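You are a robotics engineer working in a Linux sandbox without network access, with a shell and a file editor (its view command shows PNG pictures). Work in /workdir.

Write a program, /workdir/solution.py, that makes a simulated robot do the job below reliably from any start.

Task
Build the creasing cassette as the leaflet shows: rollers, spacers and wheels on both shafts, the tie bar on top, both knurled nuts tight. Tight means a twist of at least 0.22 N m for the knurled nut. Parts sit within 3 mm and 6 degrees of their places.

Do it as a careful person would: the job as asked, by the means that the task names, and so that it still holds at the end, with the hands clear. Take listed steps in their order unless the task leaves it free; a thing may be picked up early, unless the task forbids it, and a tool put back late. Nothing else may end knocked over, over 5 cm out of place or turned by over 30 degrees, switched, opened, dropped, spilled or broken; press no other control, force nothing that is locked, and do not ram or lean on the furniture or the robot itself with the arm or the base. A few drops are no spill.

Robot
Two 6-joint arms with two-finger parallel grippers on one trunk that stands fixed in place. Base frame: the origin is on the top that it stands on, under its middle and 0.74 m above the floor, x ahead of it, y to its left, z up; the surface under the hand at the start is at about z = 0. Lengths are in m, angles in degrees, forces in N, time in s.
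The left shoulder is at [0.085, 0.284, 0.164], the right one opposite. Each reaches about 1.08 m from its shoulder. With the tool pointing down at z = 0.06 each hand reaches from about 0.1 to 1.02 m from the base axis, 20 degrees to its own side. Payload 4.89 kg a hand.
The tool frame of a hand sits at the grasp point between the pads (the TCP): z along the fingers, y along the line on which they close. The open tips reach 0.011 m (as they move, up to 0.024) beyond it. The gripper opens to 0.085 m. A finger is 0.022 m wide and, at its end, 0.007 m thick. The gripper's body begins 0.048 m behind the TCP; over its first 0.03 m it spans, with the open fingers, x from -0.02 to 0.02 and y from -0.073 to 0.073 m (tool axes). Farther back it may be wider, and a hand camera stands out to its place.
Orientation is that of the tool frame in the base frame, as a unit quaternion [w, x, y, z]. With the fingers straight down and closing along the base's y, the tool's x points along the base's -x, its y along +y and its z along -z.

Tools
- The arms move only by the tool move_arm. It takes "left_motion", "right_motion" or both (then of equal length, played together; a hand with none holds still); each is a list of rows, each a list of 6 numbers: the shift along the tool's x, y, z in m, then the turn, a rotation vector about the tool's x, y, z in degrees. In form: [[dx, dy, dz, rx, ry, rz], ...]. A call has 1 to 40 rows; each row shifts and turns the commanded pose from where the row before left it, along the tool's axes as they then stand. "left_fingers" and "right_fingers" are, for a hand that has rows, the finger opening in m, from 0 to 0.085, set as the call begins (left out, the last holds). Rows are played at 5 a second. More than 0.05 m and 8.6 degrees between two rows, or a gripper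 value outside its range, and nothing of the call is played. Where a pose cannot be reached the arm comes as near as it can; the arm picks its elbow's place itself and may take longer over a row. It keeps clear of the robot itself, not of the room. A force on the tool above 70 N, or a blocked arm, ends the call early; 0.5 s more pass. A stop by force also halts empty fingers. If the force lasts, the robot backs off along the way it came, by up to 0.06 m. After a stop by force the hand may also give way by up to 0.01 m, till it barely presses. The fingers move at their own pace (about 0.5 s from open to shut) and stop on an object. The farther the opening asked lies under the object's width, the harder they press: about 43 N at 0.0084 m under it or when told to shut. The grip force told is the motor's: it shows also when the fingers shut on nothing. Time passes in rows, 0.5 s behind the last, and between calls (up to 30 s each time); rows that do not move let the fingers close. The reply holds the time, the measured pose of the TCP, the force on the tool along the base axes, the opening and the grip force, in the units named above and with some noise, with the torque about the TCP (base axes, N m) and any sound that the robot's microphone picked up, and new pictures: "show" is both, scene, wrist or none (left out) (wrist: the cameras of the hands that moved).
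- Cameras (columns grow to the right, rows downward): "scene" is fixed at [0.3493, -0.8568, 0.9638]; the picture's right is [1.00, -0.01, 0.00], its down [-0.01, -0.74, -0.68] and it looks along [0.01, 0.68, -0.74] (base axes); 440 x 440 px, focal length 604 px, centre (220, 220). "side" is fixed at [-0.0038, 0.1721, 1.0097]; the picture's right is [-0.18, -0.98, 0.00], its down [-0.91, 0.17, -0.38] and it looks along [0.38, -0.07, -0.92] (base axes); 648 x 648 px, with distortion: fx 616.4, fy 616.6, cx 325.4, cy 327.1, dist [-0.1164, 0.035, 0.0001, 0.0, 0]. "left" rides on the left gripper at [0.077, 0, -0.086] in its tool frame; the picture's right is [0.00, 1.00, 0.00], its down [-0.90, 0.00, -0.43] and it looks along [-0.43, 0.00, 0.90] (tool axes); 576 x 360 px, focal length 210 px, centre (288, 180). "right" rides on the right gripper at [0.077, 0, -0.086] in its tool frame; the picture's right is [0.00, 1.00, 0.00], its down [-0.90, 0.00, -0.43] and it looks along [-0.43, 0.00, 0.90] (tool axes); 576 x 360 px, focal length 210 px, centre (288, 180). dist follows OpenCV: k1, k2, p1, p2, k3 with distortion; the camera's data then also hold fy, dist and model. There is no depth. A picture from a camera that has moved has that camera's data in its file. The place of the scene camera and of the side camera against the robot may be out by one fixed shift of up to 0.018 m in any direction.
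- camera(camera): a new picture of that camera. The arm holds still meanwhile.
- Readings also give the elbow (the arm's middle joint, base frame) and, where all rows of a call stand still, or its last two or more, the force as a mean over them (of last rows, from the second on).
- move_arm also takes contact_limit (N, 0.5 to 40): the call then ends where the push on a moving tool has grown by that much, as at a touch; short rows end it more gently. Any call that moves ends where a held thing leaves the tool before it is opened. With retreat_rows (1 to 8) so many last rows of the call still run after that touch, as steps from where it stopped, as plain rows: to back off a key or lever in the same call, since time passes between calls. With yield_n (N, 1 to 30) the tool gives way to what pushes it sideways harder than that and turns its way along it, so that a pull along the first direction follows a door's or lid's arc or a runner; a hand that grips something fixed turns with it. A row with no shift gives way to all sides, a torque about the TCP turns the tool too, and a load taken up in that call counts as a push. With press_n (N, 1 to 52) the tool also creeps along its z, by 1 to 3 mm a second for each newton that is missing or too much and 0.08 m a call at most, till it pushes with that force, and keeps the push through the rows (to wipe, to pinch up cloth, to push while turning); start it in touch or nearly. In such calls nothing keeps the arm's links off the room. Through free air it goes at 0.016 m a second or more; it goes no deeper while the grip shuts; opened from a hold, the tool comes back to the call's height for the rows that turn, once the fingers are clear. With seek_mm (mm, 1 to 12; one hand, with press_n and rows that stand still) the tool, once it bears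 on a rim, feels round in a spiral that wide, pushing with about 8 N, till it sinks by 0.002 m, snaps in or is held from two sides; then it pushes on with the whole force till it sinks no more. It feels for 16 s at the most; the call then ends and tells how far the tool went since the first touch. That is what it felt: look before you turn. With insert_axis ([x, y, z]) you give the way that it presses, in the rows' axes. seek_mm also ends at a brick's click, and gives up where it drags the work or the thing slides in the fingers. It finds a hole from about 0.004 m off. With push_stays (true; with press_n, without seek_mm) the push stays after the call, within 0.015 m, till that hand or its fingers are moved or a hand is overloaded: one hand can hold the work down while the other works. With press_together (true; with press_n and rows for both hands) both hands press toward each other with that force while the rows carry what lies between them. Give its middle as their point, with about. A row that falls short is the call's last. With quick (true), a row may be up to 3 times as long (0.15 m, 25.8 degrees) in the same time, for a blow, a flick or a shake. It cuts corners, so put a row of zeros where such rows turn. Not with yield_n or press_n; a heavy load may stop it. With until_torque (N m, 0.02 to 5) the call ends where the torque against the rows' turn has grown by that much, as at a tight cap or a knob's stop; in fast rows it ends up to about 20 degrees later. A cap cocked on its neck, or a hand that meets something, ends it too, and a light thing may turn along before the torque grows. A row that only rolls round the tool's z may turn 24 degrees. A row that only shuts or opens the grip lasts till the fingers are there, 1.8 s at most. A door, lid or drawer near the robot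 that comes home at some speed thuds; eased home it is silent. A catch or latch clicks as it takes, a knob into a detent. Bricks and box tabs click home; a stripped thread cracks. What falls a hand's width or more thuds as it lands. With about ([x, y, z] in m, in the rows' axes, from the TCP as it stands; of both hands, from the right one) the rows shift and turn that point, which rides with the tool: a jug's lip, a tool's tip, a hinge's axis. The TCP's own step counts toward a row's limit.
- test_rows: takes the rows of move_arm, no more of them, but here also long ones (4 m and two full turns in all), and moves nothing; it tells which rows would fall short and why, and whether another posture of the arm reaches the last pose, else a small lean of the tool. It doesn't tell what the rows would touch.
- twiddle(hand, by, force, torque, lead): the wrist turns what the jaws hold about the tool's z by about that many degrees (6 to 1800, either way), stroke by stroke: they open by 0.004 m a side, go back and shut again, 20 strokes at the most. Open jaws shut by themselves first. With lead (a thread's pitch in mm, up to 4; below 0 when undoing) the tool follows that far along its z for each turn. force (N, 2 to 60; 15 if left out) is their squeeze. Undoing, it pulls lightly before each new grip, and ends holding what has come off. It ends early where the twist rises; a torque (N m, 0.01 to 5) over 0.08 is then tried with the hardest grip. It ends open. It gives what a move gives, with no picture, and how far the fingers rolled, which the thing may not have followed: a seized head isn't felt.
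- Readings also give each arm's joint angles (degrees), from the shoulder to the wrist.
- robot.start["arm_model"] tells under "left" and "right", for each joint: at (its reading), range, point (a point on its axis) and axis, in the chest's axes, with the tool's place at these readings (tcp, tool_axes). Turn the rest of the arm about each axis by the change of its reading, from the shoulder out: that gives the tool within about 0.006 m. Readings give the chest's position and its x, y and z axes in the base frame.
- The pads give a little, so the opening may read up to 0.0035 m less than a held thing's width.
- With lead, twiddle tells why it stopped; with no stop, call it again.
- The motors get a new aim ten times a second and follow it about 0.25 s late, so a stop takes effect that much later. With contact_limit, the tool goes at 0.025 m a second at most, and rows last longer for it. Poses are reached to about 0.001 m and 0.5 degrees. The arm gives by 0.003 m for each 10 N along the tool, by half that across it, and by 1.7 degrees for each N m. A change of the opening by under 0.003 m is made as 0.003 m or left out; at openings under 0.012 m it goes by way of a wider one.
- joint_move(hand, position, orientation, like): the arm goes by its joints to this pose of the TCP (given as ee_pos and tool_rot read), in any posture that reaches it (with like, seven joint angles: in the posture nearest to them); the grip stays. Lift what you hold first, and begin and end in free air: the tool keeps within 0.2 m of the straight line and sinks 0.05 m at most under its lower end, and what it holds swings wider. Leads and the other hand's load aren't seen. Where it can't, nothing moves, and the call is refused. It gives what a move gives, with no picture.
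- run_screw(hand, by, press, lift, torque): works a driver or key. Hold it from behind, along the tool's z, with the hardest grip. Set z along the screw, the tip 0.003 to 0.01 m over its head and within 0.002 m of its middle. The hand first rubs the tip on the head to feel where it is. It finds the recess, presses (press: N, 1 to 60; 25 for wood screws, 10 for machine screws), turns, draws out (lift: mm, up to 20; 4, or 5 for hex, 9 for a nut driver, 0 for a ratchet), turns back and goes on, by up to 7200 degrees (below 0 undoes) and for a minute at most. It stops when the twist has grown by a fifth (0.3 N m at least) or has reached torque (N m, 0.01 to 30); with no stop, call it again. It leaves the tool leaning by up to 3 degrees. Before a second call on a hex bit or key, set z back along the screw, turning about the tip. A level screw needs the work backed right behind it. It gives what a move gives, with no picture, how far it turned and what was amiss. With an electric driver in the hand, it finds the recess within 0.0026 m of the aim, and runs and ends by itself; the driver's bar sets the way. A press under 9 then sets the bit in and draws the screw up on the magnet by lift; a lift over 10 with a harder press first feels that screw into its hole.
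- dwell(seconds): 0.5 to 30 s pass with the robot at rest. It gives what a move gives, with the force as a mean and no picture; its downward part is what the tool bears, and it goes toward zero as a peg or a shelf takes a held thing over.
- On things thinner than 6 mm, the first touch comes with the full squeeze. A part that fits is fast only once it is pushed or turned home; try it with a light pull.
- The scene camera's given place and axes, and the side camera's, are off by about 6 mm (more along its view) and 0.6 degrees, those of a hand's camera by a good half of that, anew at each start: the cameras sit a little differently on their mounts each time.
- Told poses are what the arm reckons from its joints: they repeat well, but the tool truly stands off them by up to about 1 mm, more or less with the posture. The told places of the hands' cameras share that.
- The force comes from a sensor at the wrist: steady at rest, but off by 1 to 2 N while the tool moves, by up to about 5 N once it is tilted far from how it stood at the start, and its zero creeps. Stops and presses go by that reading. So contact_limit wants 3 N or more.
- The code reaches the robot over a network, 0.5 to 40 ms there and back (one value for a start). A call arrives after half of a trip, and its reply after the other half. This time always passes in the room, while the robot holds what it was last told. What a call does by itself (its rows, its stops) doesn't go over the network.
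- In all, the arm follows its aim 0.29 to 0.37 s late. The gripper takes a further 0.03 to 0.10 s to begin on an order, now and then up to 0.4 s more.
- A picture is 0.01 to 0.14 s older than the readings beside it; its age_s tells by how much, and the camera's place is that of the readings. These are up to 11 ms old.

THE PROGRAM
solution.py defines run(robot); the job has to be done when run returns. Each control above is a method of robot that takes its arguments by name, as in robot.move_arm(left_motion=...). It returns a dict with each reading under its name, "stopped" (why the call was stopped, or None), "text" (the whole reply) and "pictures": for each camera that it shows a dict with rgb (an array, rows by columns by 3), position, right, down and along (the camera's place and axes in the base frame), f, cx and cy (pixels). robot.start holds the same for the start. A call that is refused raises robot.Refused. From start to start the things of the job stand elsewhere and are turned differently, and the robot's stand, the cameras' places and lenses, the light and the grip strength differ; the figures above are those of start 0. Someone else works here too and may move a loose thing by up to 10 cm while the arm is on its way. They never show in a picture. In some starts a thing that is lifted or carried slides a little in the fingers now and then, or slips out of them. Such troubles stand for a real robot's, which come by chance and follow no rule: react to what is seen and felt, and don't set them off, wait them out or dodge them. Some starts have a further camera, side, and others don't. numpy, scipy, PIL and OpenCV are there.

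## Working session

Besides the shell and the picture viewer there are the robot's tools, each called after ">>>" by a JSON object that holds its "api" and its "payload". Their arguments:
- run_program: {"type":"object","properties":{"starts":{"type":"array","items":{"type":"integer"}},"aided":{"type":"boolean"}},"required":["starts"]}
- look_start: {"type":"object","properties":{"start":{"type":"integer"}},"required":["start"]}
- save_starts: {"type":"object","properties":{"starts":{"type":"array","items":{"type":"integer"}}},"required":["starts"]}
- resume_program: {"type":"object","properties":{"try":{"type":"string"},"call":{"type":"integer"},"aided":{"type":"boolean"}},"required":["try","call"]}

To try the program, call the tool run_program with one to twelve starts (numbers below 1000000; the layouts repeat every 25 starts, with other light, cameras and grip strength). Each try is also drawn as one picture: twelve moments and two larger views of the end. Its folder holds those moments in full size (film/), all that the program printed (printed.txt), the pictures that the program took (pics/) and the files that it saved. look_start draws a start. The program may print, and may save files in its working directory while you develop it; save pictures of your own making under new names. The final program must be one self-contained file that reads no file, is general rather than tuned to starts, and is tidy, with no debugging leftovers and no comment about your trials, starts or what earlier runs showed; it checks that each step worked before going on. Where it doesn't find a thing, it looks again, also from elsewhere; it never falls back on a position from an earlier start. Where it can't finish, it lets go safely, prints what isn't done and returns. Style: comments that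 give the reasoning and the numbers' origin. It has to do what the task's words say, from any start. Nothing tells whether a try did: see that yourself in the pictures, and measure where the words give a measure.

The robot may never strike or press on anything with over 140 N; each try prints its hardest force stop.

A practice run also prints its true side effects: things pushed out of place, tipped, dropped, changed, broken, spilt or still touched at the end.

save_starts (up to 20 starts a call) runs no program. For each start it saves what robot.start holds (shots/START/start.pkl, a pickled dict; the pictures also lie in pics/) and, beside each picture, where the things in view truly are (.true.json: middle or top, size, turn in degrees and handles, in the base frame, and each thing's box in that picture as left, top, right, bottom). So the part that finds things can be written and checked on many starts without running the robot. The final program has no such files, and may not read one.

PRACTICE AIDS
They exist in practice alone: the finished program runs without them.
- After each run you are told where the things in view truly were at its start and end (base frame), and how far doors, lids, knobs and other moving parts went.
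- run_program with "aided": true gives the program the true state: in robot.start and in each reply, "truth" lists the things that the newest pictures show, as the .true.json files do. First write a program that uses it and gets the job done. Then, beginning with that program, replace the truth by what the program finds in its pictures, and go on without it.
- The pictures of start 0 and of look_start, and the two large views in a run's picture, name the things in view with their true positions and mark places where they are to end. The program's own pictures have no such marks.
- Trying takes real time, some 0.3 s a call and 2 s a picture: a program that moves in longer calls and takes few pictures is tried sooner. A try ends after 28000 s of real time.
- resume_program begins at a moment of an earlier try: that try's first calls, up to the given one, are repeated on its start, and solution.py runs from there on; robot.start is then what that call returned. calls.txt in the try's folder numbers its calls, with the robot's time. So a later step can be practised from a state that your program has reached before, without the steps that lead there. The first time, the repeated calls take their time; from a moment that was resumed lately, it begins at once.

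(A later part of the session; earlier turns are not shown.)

>>> {"api": "run_program", "payload": {"starts": [53,63,65,67,69,51,52,54,55,58,59,60], "aided": false}}

```text
start 53: the program ran to its end; ended at 1079 s after 397 calls; force stops 0; side effects: none; picture: runs/029_start53/film.png
truly, at the start (base frame, m): rubber pull roller middle [0.085, -0.148, 0.009], turned -18.0 degrees; long spacer middle [0.259, 0.082, 0.013], turned 82.0 degrees; ribbed creasing wheel middle [0.411, -0.34, 0.008], turned -166.0 degrees; short spacer middle [0.483, -0.29, 0.007], turned 86.0 degrees; grooved creasing wheel middle [0.216, 0.268, 0.008], turned 103.0 degrees; rubber pull roller middle [0.586, 0.33, 0.009], turned 162.0 degrees; rubber pull roller middle [0.298, -0.144, 0.009], turned -78.0 degrees; long spacer middle [0.457, 0.096, 0.013], turned 151.0 degrees; grooved creasing wheel middle [0.211, -0.075, 0.008], turned -147.0 degrees; short spacer middle [0.346, 0.463, 0.007], turned 5.0 degrees; ribbed creasing wheel middle [0.228, 0.147, 0.008], turned -10.0 degrees; rubber pull roller middle [0.265, 0.416, 0.009], turned -137.0 degrees; tie bar middle [0.373, 0.277, 0.005], turned -46.0 degrees; knurled nut middle [0.364, -0.105, 0.008], turned -172.0 degrees; knurled nut middle [0.121, -0.311, 0.008], turned -95.0 degrees; leaflet middle [0.605, 0.05, 0.133], turned -86.0 degrees
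truly, at the end (base frame, m): rubber pull roller middle [0.375, 0.062, 0.025], turned -16.0 degrees; long spacer middle [0.375, 0.119, 0.047], turned 41.0 degrees; ribbed creasing wheel middle [0.375, 0.118, 0.068], turned -95.0 degrees; short spacer middle [0.375, 0.118, 0.083], turned 162.0 degrees; grooved creasing wheel middle [0.375, 0.119, 0.098], turned 57.0 degrees; rubber pull roller middle [0.375, 0.118, 0.115], turned 132.0 degrees; rubber pull roller middle [0.375, 0.119, 0.025], turned -45.0 degrees; long spacer middle [0.375, 0.061, 0.047], turned 69.0 degrees; grooved creasing wheel middle [0.375, 0.061, 0.068], turned -119.0 degrees; short spacer middle [0.375, 0.061, 0.083], turned -105.0 degrees; ribbed creasing wheel middle [0.375, 0.061, 0.098], turned -44.0 degrees; rubber pull roller middle [0.375, 0.061, 0.115], turned 132.0 degrees; tie bar middle [0.375, 0.091, 0.13], turned -91.0 degrees; knurled nut middle [0.375, 0.118, 0.143], turned -139.0 degrees; knurled nut middle [0.375, 0.061, 0.143], turned -75.0 degrees; wax tin middle [0.49, -0.43, 0.028], turned -89.0 degrees
calls 397 pics 74 real 1336

start 63: the program ran to its end; ended at 1023 s after 348 calls; force stops 0; side effects: none; picture: runs/029_start63/film.png
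truly, at the start (base frame, m): rubber pull roller middle [0.38, -0.061, 0.009], turned -90.0 degrees; long spacer middle [0.257, 0.255, 0.013], turned 65.0 degrees; ribbed creasing wheel middle [0.414, -0.281, 0.008], turned 97.0 degrees; short spacer middle [0.262, -0.223, 0.007], turned 12.0 degrees; grooved creasing wheel middle [0.404, 0.352, 0.008], turned 8.0 degrees; rubber pull roller middle [0.285, 0.136, 0.009], turned 9.0 degrees; rubber pull roller middle [0.269, 0.026, 0.009], turned 143.0 degrees; long spacer middle [0.515, -0.196, 0.013], turned -82.0 degrees; grooved creasing wheel middle [0.267, -0.076, 0.008], turned -82.0 degrees; short spacer middle [0.334, 0.228, 0.007], turned 135.0 degrees; ribbed creasing wheel middle [0.153, 0.019, 0.008], turned 88.0 degrees; rubber pull roller middle [0.574, 0.342, 0.009], turned -167.0 degrees; tie bar middle [0.422, 0.256, 0.005], turned -37.0 degrees; knurled nut middle [0.197, 0.166, 0.008], turned -113.0 degrees; knurled nut middle [0.467, 0.066, 0.008], turned 3.0 degrees; chalk tub middle [0.63, 0.57, 0.038], turned -79.0 degrees
truly, at the end (base frame, m): rubber pull roller middle [0.375, 0.061, 0.025], turned -46.0 degrees; long spacer middle [0.375, 0.062, 0.047], turned 10.0 degrees; ribbed creasing wheel middle [0.375, 0.062, 0.098], turned 164.0 degrees; short spacer middle [0.375, 0.061, 0.083], turned 45.0 degrees; grooved creasing wheel middle [0.375, 0.119, 0.098], turned -107.0 degrees; rubber pull roller middle [0.375, 0.062, 0.115], turned -22.0 degrees; rubber pull roller middle [0.375, 0.118, 0.025], turned 111.0 degrees; long spacer middle [0.375, 0.118, 0.047], turned -9.0 degrees; grooved creasing wheel middle [0.375, 0.062, 0.068], turned -50.0 degrees; short spacer middle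 [0.375, 0.119, 0.083], turned 74.0 degrees; ribbed creasing wheel middle [0.375, 0.118, 0.068], turned 75.0 degrees; rubber pull roller middle [0.375, 0.119, 0.115], turned 178.0 degrees; tie bar middle [0.376, 0.09, 0.13], turned -90.0 degrees; knurled nut middle [0.375, 0.061, 0.143], turned -151.0 degrees; knurled nut middle [0.375, 0.118, 0.143], turned 89.0 degrees; wax tin middle [0.49, -0.43, 0.028], turned -88.0 degrees
calls 348 pics 64 real 1262

start 65: the program ran to its end; ended at 1039 s after 371 calls; force stops 0; side effects: none; picture: runs/029_start65/film.png
truly, at the start (base frame, m): rubber pull roller middle [0.096, -0.125, 0.009], turned 32.0 degrees; long spacer middle [0.273, 0.307, 0.013], turned -125.0 degrees; ribbed creasing wheel middle [0.394, -0.223, 0.008], turned 12.0 degrees; short spacer middle [0.237, 0.176, 0.007], turned 131.0 degrees; grooved creasing wheel middle [0.318, 0.225, 0.008], turned 56.0 degrees; rubber pull roller middle [0.463, 0.507, 0.009], turned -164.0 degrees; rubber pull roller middle [0.118, -0.032, 0.009], turned 41.0 degrees; long spacer middle [0.219, -0.069, 0.013], turned 36.0 degrees; grooved creasing wheel middle [0.257, 0.046, 0.008], turned 34.0 degrees; short spacer middle [0.453, 0.251, 0.007], turned 110.0 degrees; ribbed creasing wheel middle [0.447, 0.386, 0.008], turned 150.0 degrees; rubber pull roller middle [0.32, 0.512, 0.009], turned -134.0 degrees; tie bar middle [0.197, 0.367, 0.005], turned -114.0 degrees; knurled nut middle [0.451, 0.032, 0.008], turned -16.0 degrees; knurled nut middle [0.333, -0.126, 0.008], turned 159.0 degrees; leaflet middle [0.618, 0.038, 0.133], turned -91.0 degrees
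truly, at the end (base frame, m): rubber pull roller middle [0.375, 0.118, 0.115], turned 32.0 degrees; long spacer middle [0.375, 0.061, 0.047], turned 174.0 degrees; ribbed creasing wheel middle [0.375, 0.118, 0.068], turned 75.0 degrees; short spacer middle [0.375, 0.062, 0.083], turned 104.0 degrees; grooved creasing wheel middle [0.375, 0.118, 0.098], turned -4.0 degrees; rubber pull roller middle [0.375, 0.119, 0.025], turned 90.0 degrees; rubber pull roller middle [0.375, 0.062, 0.025], turned 53.0 degrees; long spacer middle [0.375, 0.118, 0.047], turned 70.0 degrees; grooved creasing wheel middle [0.375, 0.061, 0.068], turned 5.0 degrees; short spacer middle [0.375, 0.119, 0.083], turned 45.0 degrees; ribbed creasing wheel middle [0.375, 0.062, 0.098], turned 59.0 degrees; rubber pull roller middle [0.375, 0.062, 0.115], turned 120.0 degrees; tie bar middle [0.376, 0.09, 0.13], turned -90.0 degrees; knurled nut middle [0.375, 0.061, 0.143], turned 36.0 degrees; knurled nut middle [0.375, 0.118, 0.143], turned -166.0 degrees; wax tin middle [0.49, -0.43, 0.028], turned -88.0 degrees
calls 371 pics 67 real 1240

start 67: the program ran to its end; ended at 1111 s after 405 calls; force stops 0; side effects: none; picture: runs/029_start67/film.png
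truly, at the start (base frame, m): rubber pull roller middle [0.23, 0.052, 0.009], turned 34.0 degrees; long spacer middle [0.546, 0.351, 0.013], turned 130.0 degrees; ribbed creasing wheel middle [0.457, -0.194, 0.008], turned -29.0 degrees; short spacer middle [0.427, -0.087, 0.007], turned -178.0 degrees; grooved creasing wheel middle [0.332, 0.401, 0.008], turned -114.0 degrees; rubber pull roller middle [0.351, -0.076, 0.009], turned 169.0 degrees; rubber pull roller middle [0.319, -0.165, 0.009], turned 112.0 degrees; long spacer middle [0.087, -0.015, 0.013], turned 116.0 degrees; grooved creasing wheel middle [0.229, -0.269, 0.008], turned 19.0 degrees; short spacer middle [0.266, 0.232, 0.007], turned 138.0 degrees; ribbed creasing wheel middle [0.274, 0.15, 0.008], turned 117.0 degrees; rubber pull roller middle [0.374, 0.269, 0.009], turned 8.0 degrees; tie bar middle [0.414, 0.396, 0.005], turned 79.0 degrees; knurled nut middle [0.28, -0.073, 0.008], turned 83.0 degrees; knurled nut middle [0.461, 0.047, 0.008], turned -132.0 degrees; leaflet middle [0.62, 0.096, 0.133], turned -91.0 degrees
truly, at the end (base frame, m): rubber pull roller middle [0.375, 0.119, 0.025], turned 13.0 degrees; long spacer middle [0.375, 0.062, 0.047], turned 112.0 degrees; ribbed creasing wheel middle [0.375, 0.118, 0.068], turned 33.0 degrees; short spacer middle [0.375, 0.118, 0.083], turned -118.0 degrees; grooved creasing wheel middle [0.375, 0.062, 0.068], turned 160.0 degrees; rubber pull roller middle [0.375, 0.061, 0.115], turned -146.0 degrees; rubber pull roller middle [0.375, 0.062, 0.025], turned 157.0 degrees; long spacer middle [0.375, 0.119, 0.047], turned 78.0 degrees; grooved creasing wheel middle [0.375, 0.119, 0.098], turned 63.0 degrees; short spacer middle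 [0.375, 0.062, 0.083], turned 92.0 degrees; ribbed creasing wheel middle [0.375, 0.061, 0.098], turned 87.0 degrees; rubber pull roller middle [0.375, 0.119, 0.115], turned -52.0 degrees; tie bar middle [0.374, 0.091, 0.13], turned -90.0 degrees; knurled nut middle [0.375, 0.118, 0.143], turned 97.0 degrees; knurled nut middle [0.375, 0.061, 0.143], turned -88.0 degrees; wax tin middle [0.49, -0.43, 0.028], turned -88.0 degrees
calls 405 pics 72 real 1299

start 69: the program ran to its end; ended at 1544 s after 664 calls; force stops 0; side effects: none; picture: runs/029_start69/film.png
truly, at the start (base frame, m): rubber pull roller middle [0.382, -0.258, 0.009], turned -102.0 degrees; long spacer middle [0.246, 0.021, 0.013], turned -91.0 degrees; ribbed creasing wheel middle [0.381, -0.136, 0.008], turned 82.0 degrees; short spacer middle [0.31, -0.216, 0.007], turned 0.0 degrees; grooved creasing wheel middle [0.148, 0.128, 0.008], turned 63.0 degrees; rubber pull roller middle [0.173, 0.0, 0.009], turned -5.0 degrees; rubber pull roller middle [0.337, -0.056, 0.009], turned -170.0 degrees; long spacer middle [0.282, 0.07, 0.013], turned -100.0 degrees; grooved creasing wheel middle [0.206, -0.18, 0.008], turned 137.0 degrees; short spacer middle [0.226, 0.304, 0.007], turned -98.0 degrees; ribbed creasing wheel middle [0.282, 0.376, 0.008], turned 125.0 degrees; rubber pull roller middle [0.276, 0.163, 0.009], turned -48.0 degrees; tie bar middle [0.126, 0.248, 0.005], turned 177.0 degrees; knurled nut middle [0.554, -0.215, 0.008], turned 82.0 degrees; knurled nut middle [0.458, 0.116, 0.008], turned 104.0 degrees; staple carton middle [0.65, -0.33, 0.023], turned -82.0 degrees
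truly, at the end (base frame, m): rubber pull roller middle [0.375, 0.118, 0.025], turned -45.0 degrees; long spacer middle [0.375, 0.118, 0.047], turned -98.0 degrees; ribbed creasing wheel middle [0.375, 0.118, 0.068], turned 131.0 degrees; short spacer middle [0.375, 0.118, 0.083], turned 44.0 degrees; grooved creasing wheel middle [0.375, 0.061, 0.068], turned 46.0 degrees; rubber pull roller middle [0.375, 0.061, 0.025], turned 12.0 degrees; rubber pull roller middle [0.375, 0.118, 0.115], turned -136.0 degrees; long spacer middle [0.375, 0.061, 0.047], turned 163.0 degrees; grooved creasing wheel middle [0.375, 0.118, 0.098], turned 164.0 degrees; short spacer middle [0.375, 0.061, 0.083], turned -166.0 degrees; ribbed creasing wheel middle [0.375, 0.061, 0.098], turned 44.0 degrees; rubber pull roller middle [0.375, 0.061, 0.115], turned -75.0 degrees; tie bar middle [0.375, 0.089, 0.13], turned 90.0 degrees; knurled nut middle [0.375, 0.118, 0.143], turned 149.0 degrees; knurled nut middle [0.375, 0.061, 0.143], turned -22.0 degrees; wax tin middle [0.49, -0.43, 0.028], turned -89.0 degrees
calls 664 pics 124 real 1742

start 51: the program ran to its end; ended at 1044 s after 366 calls; force stops 0; side effects: none; picture: runs/029_start51/film.png
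truly, at the start (base frame, m): rubber pull roller middle [0.28, -0.145, 0.009], turned 100.0 degrees; long spacer middle [0.328, 0.437, 0.013], turned 91.0 degrees; ribbed creasing wheel middle [0.446, -0.065, 0.008], turned -104.0 degrees; short spacer middle [0.124, -0.233, 0.007], turned -140.0 degrees; grooved creasing wheel middle [0.248, 0.201, 0.008], turned -30.0 degrees; rubber pull roller middle [0.201, 0.083, 0.009], turned 88.0 degrees; rubber pull roller middle [0.192, -0.1, 0.009], turned 58.0 degrees; long spacer middle [0.139, 0.216, 0.013], turned 107.0 degrees; grooved creasing wheel middle [0.228, -0.239, 0.008], turned 25.0 degrees; short spacer middle [0.455, 0.141, 0.007], turned 115.0 degrees; ribbed creasing wheel middle [0.364, 0.271, 0.008], turned 106.0 degrees; rubber pull roller middle [0.416, 0.485, 0.009], turned 1.0 degrees; tie bar middle [0.214, 0.32, 0.005], turned -179.0 degrees; knurled nut middle [0.509, -0.264, 0.008], turned -81.0 degrees; knurled nut middle [0.337, -0.062, 0.008], turned 19.0 degrees; chalk tub middle [0.63, 0.57, 0.038], turned -79.0 degrees
truly, at the end (base frame, m): rubber pull roller middle [0.375, 0.119, 0.115], turned 145.0 degrees; long spacer middle [0.375, 0.118, 0.047], turned 2.0 degrees; ribbed creasing wheel middle [0.375, 0.061, 0.098], turned -45.0 degrees; short spacer middle [0.375, 0.061, 0.083], turned -127.0 degrees; grooved creasing wheel middle [0.375, 0.062, 0.068], turned -75.0 degrees; rubber pull roller middle [0.375, 0.119, 0.025], turned 58.0 degrees; rubber pull roller middle [0.375, 0.061, 0.115], turned 87.0 degrees; long spacer middle [0.375, 0.061, 0.047], turned 95.0 degrees; grooved creasing wheel middle [0.375, 0.119, 0.098], turned 73.0 degrees; short spacer middle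 [0.375, 0.119, 0.083], turned 55.0 degrees; ribbed creasing wheel middle [0.375, 0.119, 0.068], turned 45.0 degrees; rubber pull roller middle [0.375, 0.061, 0.025], turned -106.0 degrees; tie bar middle [0.376, 0.091, 0.13], turned 90.0 degrees; knurled nut middle [0.375, 0.061, 0.143], turned -20.0 degrees; knurled nut middle [0.375, 0.118, 0.143], turned 49.0 degrees; grease tin middle [0.35, -0.43, 0.028], turned -100.0 degrees
calls 366 pics 67 real 1246

start 52: the program ran to its end; ended at 1070 s after 360 calls; force stops 0; side effects: none; picture: runs/029_start52/film.png
truly, at the start (base frame, m): rubber pull roller middle [0.191, -0.263, 0.009], turned 98.0 degrees; long spacer middle [0.308, 0.367, 0.013], turned 172.0 degrees; ribbed creasing wheel middle [0.512, -0.185, 0.008], turned -96.0 degrees; short spacer middle [0.288, -0.154, 0.007], turned 154.0 degrees; grooved creasing wheel middle [0.273, 0.139, 0.008], turned 12.0 degrees; rubber pull roller middle [0.408, 0.24, 0.009], turned 90.0 degrees; rubber pull roller middle [0.416, -0.063, 0.009], turned 166.0 degrees; long spacer middle [0.189, -0.133, 0.013], turned 112.0 degrees; grooved creasing wheel middle [0.115, -0.165, 0.008], turned 176.0 degrees; short spacer middle [0.454, 0.158, 0.007], turned -109.0 degrees; ribbed creasing wheel middle [0.259, 0.032, 0.008], turned 138.0 degrees; rubber pull roller middle [0.088, 0.146, 0.009], turned 133.0 degrees; tie bar middle [0.407, 0.33, 0.005], turned 49.0 degrees; knurled nut middle [0.414, -0.186, 0.008], turned 147.0 degrees; knurled nut middle [0.47, -0.308, 0.008], turned 139.0 degrees; leaflet middle [0.617, 0.083, 0.133], turned -90.0 degrees
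truly, at the end (base frame, m): rubber pull roller middle [0.375, 0.062, 0.115], turned 142.0 degrees; long spacer middle [0.375, 0.062, 0.047], turned 114.0 degrees; ribbed creasing wheel middle [0.375, 0.062, 0.098], turned -45.0 degrees; short spacer middle [0.375, 0.119, 0.083], turned -164.0 degrees; grooved creasing wheel middle [0.375, 0.062, 0.068], turned -14.0 degrees; rubber pull roller middle [0.375, 0.118, 0.025], turned 28.0 degrees; rubber pull roller middle [0.375, 0.062, 0.025], turned -146.0 degrees; long spacer middle [0.375, 0.119, 0.047], turned 133.0 degrees; grooved creasing wheel middle [0.375, 0.119, 0.098], turned -166.0 degrees; short spacer middle [0.375, 0.062, 0.083], turned -43.0 degrees; ribbed creasing wheel middle [0.375, 0.118, 0.068], turned 103.0 degrees; rubber pull roller middle [0.375, 0.119, 0.115], turned 133.0 degrees; tie bar middle [0.376, 0.089, 0.13], turned -90.0 degrees; knurled nut middle [0.375, 0.061, 0.143], turned -159.0 degrees; knurled nut middle [0.375, 0.118, 0.143], turned -152.0 degrees; wax tin middle [0.49, -0.43, 0.028], turned -88.0 degrees
calls 360 pics 69 real 1295

start 54: the program ran to its end; ended at 1084 s after 400 calls; force stops 0; side effects: none; picture: runs/029_start54/film.png
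truly, at the start (base frame, m): rubber pull roller middle [0.236, -0.25, 0.009], turned 2.0 degrees; long spacer middle [0.285, 0.154, 0.013], turned -2.0 degrees; ribbed creasing wheel middle [0.534, -0.289, 0.008], turned -91.0 degrees; short spacer middle [0.273, 0.007, 0.007], turned -158.0 degrees; grooved creasing wheel middle [0.465, 0.179, 0.008], turned -111.0 degrees; rubber pull roller middle [0.407, 0.333, 0.009], turned 54.0 degrees; rubber pull roller middle [0.473, 0.048, 0.009], turned 6.0 degrees; long spacer middle [0.083, -0.205, 0.013], turned -3.0 degrees; grooved creasing wheel middle [0.239, -0.169, 0.008], turned -95.0 degrees; short spacer middle [0.113, 0.094, 0.007], turned 83.0 degrees; ribbed creasing wheel middle [0.154, 0.283, 0.008], turned 80.0 degrees; rubber pull roller middle [0.309, 0.332, 0.009], turned 159.0 degrees; tie bar middle [0.21, 0.079, 0.005], turned -18.0 degrees; knurled nut middle [0.343, -0.141, 0.008], turned 89.0 degrees; knurled nut middle [0.295, -0.054, 0.008], turned 67.0 degrees; leaflet middle [0.628, 0.078, 0.133], turned -91.0 degrees
truly, at the end (base frame, m): rubber pull roller middle [0.375, 0.119, 0.115], turned 46.0 degrees; long spacer middle [0.375, 0.118, 0.047], turned -34.0 degrees; ribbed creasing wheel middle [0.375, 0.118, 0.068], turned -16.0 degrees; short spacer middle [0.375, 0.118, 0.083], turned -130.0 degrees; grooved creasing wheel middle [0.375, 0.061, 0.068], turned 170.0 degrees; rubber pull roller middle [0.375, 0.118, 0.025], turned -17.0 degrees; rubber pull roller middle [0.375, 0.061, 0.025], turned 97.0 degrees; long spacer middle [0.375, 0.061, 0.047], turned -10.0 degrees; grooved creasing wheel middle [0.375, 0.119, 0.098], turned -66.0 degrees; short spacer middle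 [0.375, 0.062, 0.083], turned 50.0 degrees; ribbed creasing wheel middle [0.375, 0.062, 0.098], turned 47.0 degrees; rubber pull roller middle [0.375, 0.062, 0.115], turned 96.0 degrees; tie bar middle [0.374, 0.091, 0.13], turned -90.0 degrees; knurled nut middle [0.375, 0.118, 0.143], turned 118.0 degrees; knurled nut middle [0.375, 0.061, 0.143], turned 83.0 degrees; grease tin middle [0.35, -0.43, 0.028], turned -100.0 degrees
calls 400 pics 73 real 1272

start 55: the program ran to its end; ended at 1099 s after 364 calls; force stops 0; side effects: none; picture: runs/029_start55/film.png
truly, at the start (base frame, m): rubber pull roller middle [0.289, -0.054, 0.009], turned -58.0 degrees; long spacer middle [0.245, 0.375, 0.013], turned -127.0 degrees; ribbed creasing wheel middle [0.162, -0.111, 0.008], turned -164.0 degrees; short spacer middle [0.481, 0.233, 0.007], turned 36.0 degrees; grooved creasing wheel middle [0.168, 0.046, 0.008], turned -4.0 degrees; rubber pull roller middle [0.267, 0.076, 0.009], turned 140.0 degrees; rubber pull roller middle [0.466, -0.137, 0.009], turned -112.0 degrees; long spacer middle [0.255, -0.276, 0.013], turned -6.0 degrees; grooved creasing wheel middle [0.327, -0.235, 0.008], turned 143.0 degrees; short spacer middle [0.464, 0.378, 0.007], turned -36.0 degrees; ribbed creasing wheel middle [0.256, 0.227, 0.008], turned -167.0 degrees; rubber pull roller middle [0.384, 0.424, 0.009], turned -112.0 degrees; tie bar middle [0.392, 0.263, 0.005], turned -75.0 degrees; knurled nut middle [0.316, -0.328, 0.008], turned -54.0 degrees; knurled nut middle [0.55, -0.225, 0.008], turned 5.0 degrees; chalk tub middle [0.63, 0.57, 0.038], turned -79.0 degrees
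truly, at the end (base frame, m): rubber pull roller middle [0.375, 0.062, 0.025], turned -29.0 degrees; long spacer middle [0.375, 0.061, 0.047], turned 168.0 degrees; ribbed creasing wheel middle [0.375, 0.118, 0.068], turned -151.0 degrees; short spacer middle [0.375, 0.062, 0.083], turned -54.0 degrees; grooved creasing wheel middle [0.375, 0.062, 0.068], turned -15.0 degrees; rubber pull roller middle [0.375, 0.118, 0.025], turned 105.0 degrees; rubber pull roller middle [0.375, 0.062, 0.115], turned -52.0 degrees; long spacer middle [0.375, 0.119, 0.047], turned 40.0 degrees; grooved creasing wheel middle [0.375, 0.118, 0.098], turned -159.0 degrees; short spacer middle [0.375, 0.118, 0.083], turned -129.0 degrees; ribbed creasing wheel middle [0.375, 0.062, 0.098], turned 148.0 degrees; rubber pull roller middle [0.375, 0.118, 0.115], turned 158.0 degrees; tie bar middle [0.376, 0.089, 0.13], turned -90.0 degrees; knurled nut middle [0.375, 0.061, 0.143], turned 41.0 degrees; knurled nut middle [0.375, 0.118, 0.143], turned 67.0 degrees; wax tin middle [0.49, -0.43, 0.028], turned -88.0 degrees
calls 364 pics 65 real 1296

start 58: the program ran to its end; ended at 1130 s after 415 calls; force stops 0; side effects: none; picture: runs/029_start58/film.png
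truly, at the start (base frame, m): rubber pull roller middle [0.189, -0.294, 0.009], turned -136.0 degrees; long spacer middle [0.186, 0.308, 0.013], turned -26.0 degrees; ribbed creasing wheel middle [0.328, -0.18, 0.008], turned -45.0 degrees; short spacer middle [0.611, -0.149, 0.007], turned 180.0 degrees; grooved creasing wheel middle [0.077, 0.299, 0.008], turned -131.0 degrees; rubber pull roller middle [0.241, -0.002, 0.009], turned -5.0 degrees; rubber pull roller middle [0.281, 0.166, 0.009], turned -92.0 degrees; long spacer middle [0.242, -0.203, 0.013], turned 0.0 degrees; grooved creasing wheel middle [0.429, -0.067, 0.008], turned -127.0 degrees; short spacer middle [0.267, 0.296, 0.007], turned 35.0 degrees; ribbed creasing wheel middle [0.174, 0.169, 0.008], turned -87.0 degrees; rubber pull roller middle [0.413, 0.249, 0.009], turned -76.0 degrees; tie bar middle [0.573, 0.406, 0.005], turned -142.0 degrees; knurled nut middle [0.364, -0.341, 0.008], turned 88.0 degrees; knurled nut middle [0.338, -0.102, 0.008], turned -33.0 degrees; chalk tub middle [0.63, 0.57, 0.038], turned -79.0 degrees
truly, at the end (base frame, m): rubber pull roller middle [0.375, 0.061, 0.115], turned -92.0 degrees; long spacer middle [0.375, 0.062, 0.047], turned -45.0 degrees; ribbed creasing wheel middle [0.375, 0.118, 0.068], turned -1.0 degrees; short spacer middle [0.375, 0.118, 0.083], turned -166.0 degrees; grooved creasing wheel middle [0.375, 0.119, 0.098], turned -135.0 degrees; rubber pull roller middle [0.375, 0.061, 0.025], turned 23.0 degrees; rubber pull roller middle [0.375, 0.119, 0.115], turned 164.0 degrees; long spacer middle [0.375, 0.118, 0.047], turned 44.0 degrees; grooved creasing wheel middle [0.375, 0.062, 0.068], turned -76.0 degrees; short spacer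 middle [0.375, 0.062, 0.083], turned -25.0 degrees; ribbed creasing wheel middle [0.375, 0.061, 0.098], turned -143.0 degrees; rubber pull roller middle [0.375, 0.118, 0.025], turned -132.0 degrees; tie bar middle [0.376, 0.091, 0.13], turned 90.0 degrees; knurled nut middle [0.375, 0.061, 0.143], turned 124.0 degrees; knurled nut middle [0.375, 0.118, 0.143], turned 2.0 degrees; grease tin middle [0.35, -0.43, 0.028], turned -100.0 degrees
calls 415 pics 76 real 1394

start 59: the program ran to its end; ended at 1121 s after 391 calls; force stops 0; side effects: none; picture: runs/029_start59/film.png
truly, at the start (base frame, m): rubber pull roller middle [0.127, -0.115, 0.009], turned -84.0 degrees; long spacer middle [0.264, 0.504, 0.013], turned 20.0 degrees; ribbed creasing wheel middle [0.476, -0.22, 0.008], turned -136.0 degrees; short spacer middle [0.195, -0.087, 0.007], turned 55.0 degrees; grooved creasing wheel middle [0.306, -0.059, 0.008], turned -27.0 degrees; rubber pull roller middle [0.222, 0.42, 0.009], turned 41.0 degrees; rubber pull roller middle [0.206, -0.255, 0.009], turned -101.0 degrees; long spacer middle [0.481, 0.132, 0.013], turned 123.0 degrees; grooved creasing wheel middle [0.084, -0.203, 0.008], turned 152.0 degrees; short spacer middle [0.398, 0.36, 0.007], turned 165.0 degrees; ribbed creasing wheel middle [0.457, 0.502, 0.008], turned -54.0 degrees; rubber pull roller middle [0.32, 0.316, 0.009], turned -51.0 degrees; tie bar middle [0.282, 0.171, 0.005], turned 68.0 degrees; knurled nut middle [0.447, 0.231, 0.008], turned 66.0 degrees; knurled nut middle [0.448, 0.021, 0.008], turned 151.0 degrees; leaflet middle [0.623, 0.091, 0.133], turned -91.0 degrees
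truly, at the end (base frame, m): rubber pull roller middle [0.375, 0.118, 0.025], turned -72.0 degrees; long spacer middle [0.375, 0.062, 0.047], turned -81.0 degrees; ribbed creasing wheel middle [0.375, 0.062, 0.098], turned -76.0 degrees; short spacer middle [0.375, 0.118, 0.083], turned 76.0 degrees; grooved creasing wheel middle [0.375, 0.061, 0.068], turned 2.0 degrees; rubber pull roller middle [0.375, 0.062, 0.115], turned -49.0 degrees; rubber pull roller middle [0.375, 0.119, 0.115], turned -56.0 degrees; long spacer middle [0.375, 0.119, 0.047], turned -137.0 degrees; grooved creasing wheel middle [0.375, 0.118, 0.098], turned 156.0 degrees; short spacer middle [0.375, 0.061, 0.083], turned 90.0 degrees; ribbed creasing wheel middle [0.375, 0.118, 0.068], turned -161.0 degrees; rubber pull roller middle [0.375, 0.061, 0.025], turned -129.0 degrees; tie bar middle [0.374, 0.091, 0.13], turned 90.0 degrees; knurled nut middle [0.375, 0.118, 0.143], turned 0.0 degrees; knurled nut middle [0.375, 0.061, 0.143], turned -159.0 degrees; grease tin middle [0.35, -0.43, 0.028], turned -100.0 degrees
calls 391 pics 68 real 1301

start 60: the program ran to its end; ended at 1067 s after 395 calls; force stops 0; side effects: none; picture: runs/029_start60/film.png
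truly, at the start (base frame, m): rubber pull roller middle [0.494, -0.136, 0.009], turned -127.0 degrees; long spacer middle [0.174, 0.227, 0.013], turned -95.0 degrees; ribbed creasing wheel middle [0.168, -0.244, 0.008], turned -33.0 degrees; short spacer middle [0.42, -0.221, 0.007], turned -131.0 degrees; grooved creasing wheel middle [0.31, 0.244, 0.008], turned -46.0 degrees; rubber pull roller middle [0.416, 0.483, 0.009], turned -161.0 degrees; rubber pull roller middle [0.145, 0.1, 0.009], turned -12.0 degrees; long spacer middle [0.267, 0.077, 0.013], turned -47.0 degrees; grooved creasing wheel middle [0.31, -0.11, 0.008], turned 90.0 degrees; short spacer middle [0.198, 0.383, 0.007], turned -76.0 degrees; ribbed creasing wheel middle [0.463, 0.156, 0.008], turned 117.0 degrees; rubber pull roller middle [0.189, 0.529, 0.009], turned 95.0 degrees; tie bar middle [0.414, 0.308, 0.005], turned 83.0 degrees; knurled nut middle [0.455, 0.023, 0.008], turned 7.0 degrees; knurled nut middle [0.279, -0.03, 0.008], turned -13.0 degrees; leaflet middle [0.628, 0.14, 0.133], turned -90.0 degrees
truly, at the end (base frame, m): rubber pull roller middle [0.375, 0.118, 0.115], turned -67.0 degrees; long spacer middle [0.375, 0.061, 0.047], turned -125.0 degrees; ribbed creasing wheel middle [0.375, 0.061, 0.098], turned -6.0 degrees; short spacer middle [0.375, 0.119, 0.083], turned -74.0 degrees; grooved creasing wheel middle [0.375, 0.119, 0.098], turned -106.0 degrees; rubber pull roller middle [0.375, 0.118, 0.025], turned 92.0 degrees; rubber pull roller middle [0.375, 0.062, 0.025], turned -22.0 degrees; long spacer middle [0.375, 0.119, 0.047], turned -74.0 degrees; grooved creasing wheel middle [0.375, 0.062, 0.068], turned 135.0 degrees; short spacer middle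 [0.375, 0.061, 0.083], turned -161.0 degrees; ribbed creasing wheel middle [0.375, 0.118, 0.068], turned 49.0 degrees; rubber pull roller middle [0.375, 0.061, 0.115], turned -13.0 degrees; tie bar middle [0.374, 0.091, 0.13], turned 90.0 degrees; knurled nut middle [0.375, 0.061, 0.143], turned -26.0 degrees; knurled nut middle [0.375, 0.118, 0.143], turned 8.0 degrees; grease tin middle [0.35, -0.43, 0.028], turned -100.0 degrees
calls 395 pics 74 real 1297
```

```bash
cd /workdir; cat w/sum.sh; w/sum.sh 029 2>&1 | tail -80; wc -l w/src/*
```

```text
#!/bin/sh
# sum.sh RUN : setbacks and tightening strokes of each try
cd /workdir
for d in runs/$1_start*; do echo "== ${d##*start}: $(grep -E '^## (Trying|Stopped|The hands)' $d/trace.txt | sed -E 's/## Trying again: //; s/stopped in row [0-9]+ \([a-z]+ hand\): //; s/; the comm.*//' | cut -c1-70 | sort | uniq -c | tr -s ' ' | tr '\n' ';') | $(grep -E "twist_home \[5" $d/trace.txt | head -16 | sed -E 's/.* T ([-0-9.]+) gap ([0-9.]+) ([0-9.]+) (stopped in row [0-9])?.*/\1\4/; s/stopped in row /S/' | tr '\n' ' ') @$(grep -E "twist_home \[5" $d/trace.txt | head -1 | sed -E 's/.*gap [0-9.]+ ([0-9.]+).*/\1/') $(grep -c 'passed its limit' $d/trace.txt)"; done
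== 51:  | -0.5S4 -0.28S2 -0.32S3 0.19 -0.22S2 -0.12S3 -0.27S3 0.39  @42.8 0
== 52:  | -0.14S3 -0.02S3 -0.02S3 0.28 -0.13S3 -0.12S3 -0.13S3 0.0  @24.9 0
== 53:  1 the rubber pull roller wasn't caught by the jaws; | -0.25S3 -0.13S2 -0.22S3 0.22 -0.16S4 -0.15S4 -0.2S2 0.16  @29.1 0
== 54:  1 the rubber pull roller wasn't caught by the jaws; | -0.3S3 -0.48S2 -0.48S3 0.53 -0.37S3 -0.4S3 -0.42S3 0.18  @41.9 0
== 55:  | -0.16S3 -0.33S5 -0.15S2 0.29 -0.21S2 -0.21S2 -0.24S2 0.21  @33.0 0
== 58:  1 the held thing left the tool; 1 the long spacer wasn't caught by the jaws; | -0.09S3 -0.3S2 -0.24S2 0.38 0.0S3 -0.2S2 -0.21S2 0.37  @35.5 0
== 59:  | -0.01S3 0.04S3 0.01S3 0.38 -0.09S3 -0.1S3 -0.09S3 -0.05  @26.4 0
== 60:  1 the long spacer wasn't caught by the jaws; | -0.17S3 -0.13S2 -0.15S2 0.21 -0.14S2 -0.16S2 -0.13S2 0.26  @24.9 0
== 63:  | -0.18S3 0.0S3 -0.02S3 0.33 -0.02S3 -0.01S3 0.0S3 0.32  @24.7 0
== 65:  1 the tie bar isn't where it was; | -0.24S3 -0.24S4 -0.24S4 0.13 -0.06S2 -0.02S2 -0.02S2 0.22  @28.4 0
== 67:  1 the held thing left the tool; | -0.12S3 -0.39S4 -0.18S2 0.48 -0.34S2 -0.43S2 -0.34S3 0.58  @42.6 0
== 69:  2 the held thing left the tool; 1 the knurled nut has tipped in the fingers; 3 the knurled nut isn't where it was; 4 the knurled nut wasn't caught by the jaws; | -0.22S3 -0.03S3 -0.02S3 0.36 -0.03S2 -0.02S2 -0.08S3 0.25  @24.6 0
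   76 w/src/a_head.py
  306 w/src/b_vision.py
  265 w/src/c_bench.py
  196 w/src/d_arm.py
  536 w/src/e_job.py
 1379 total
```

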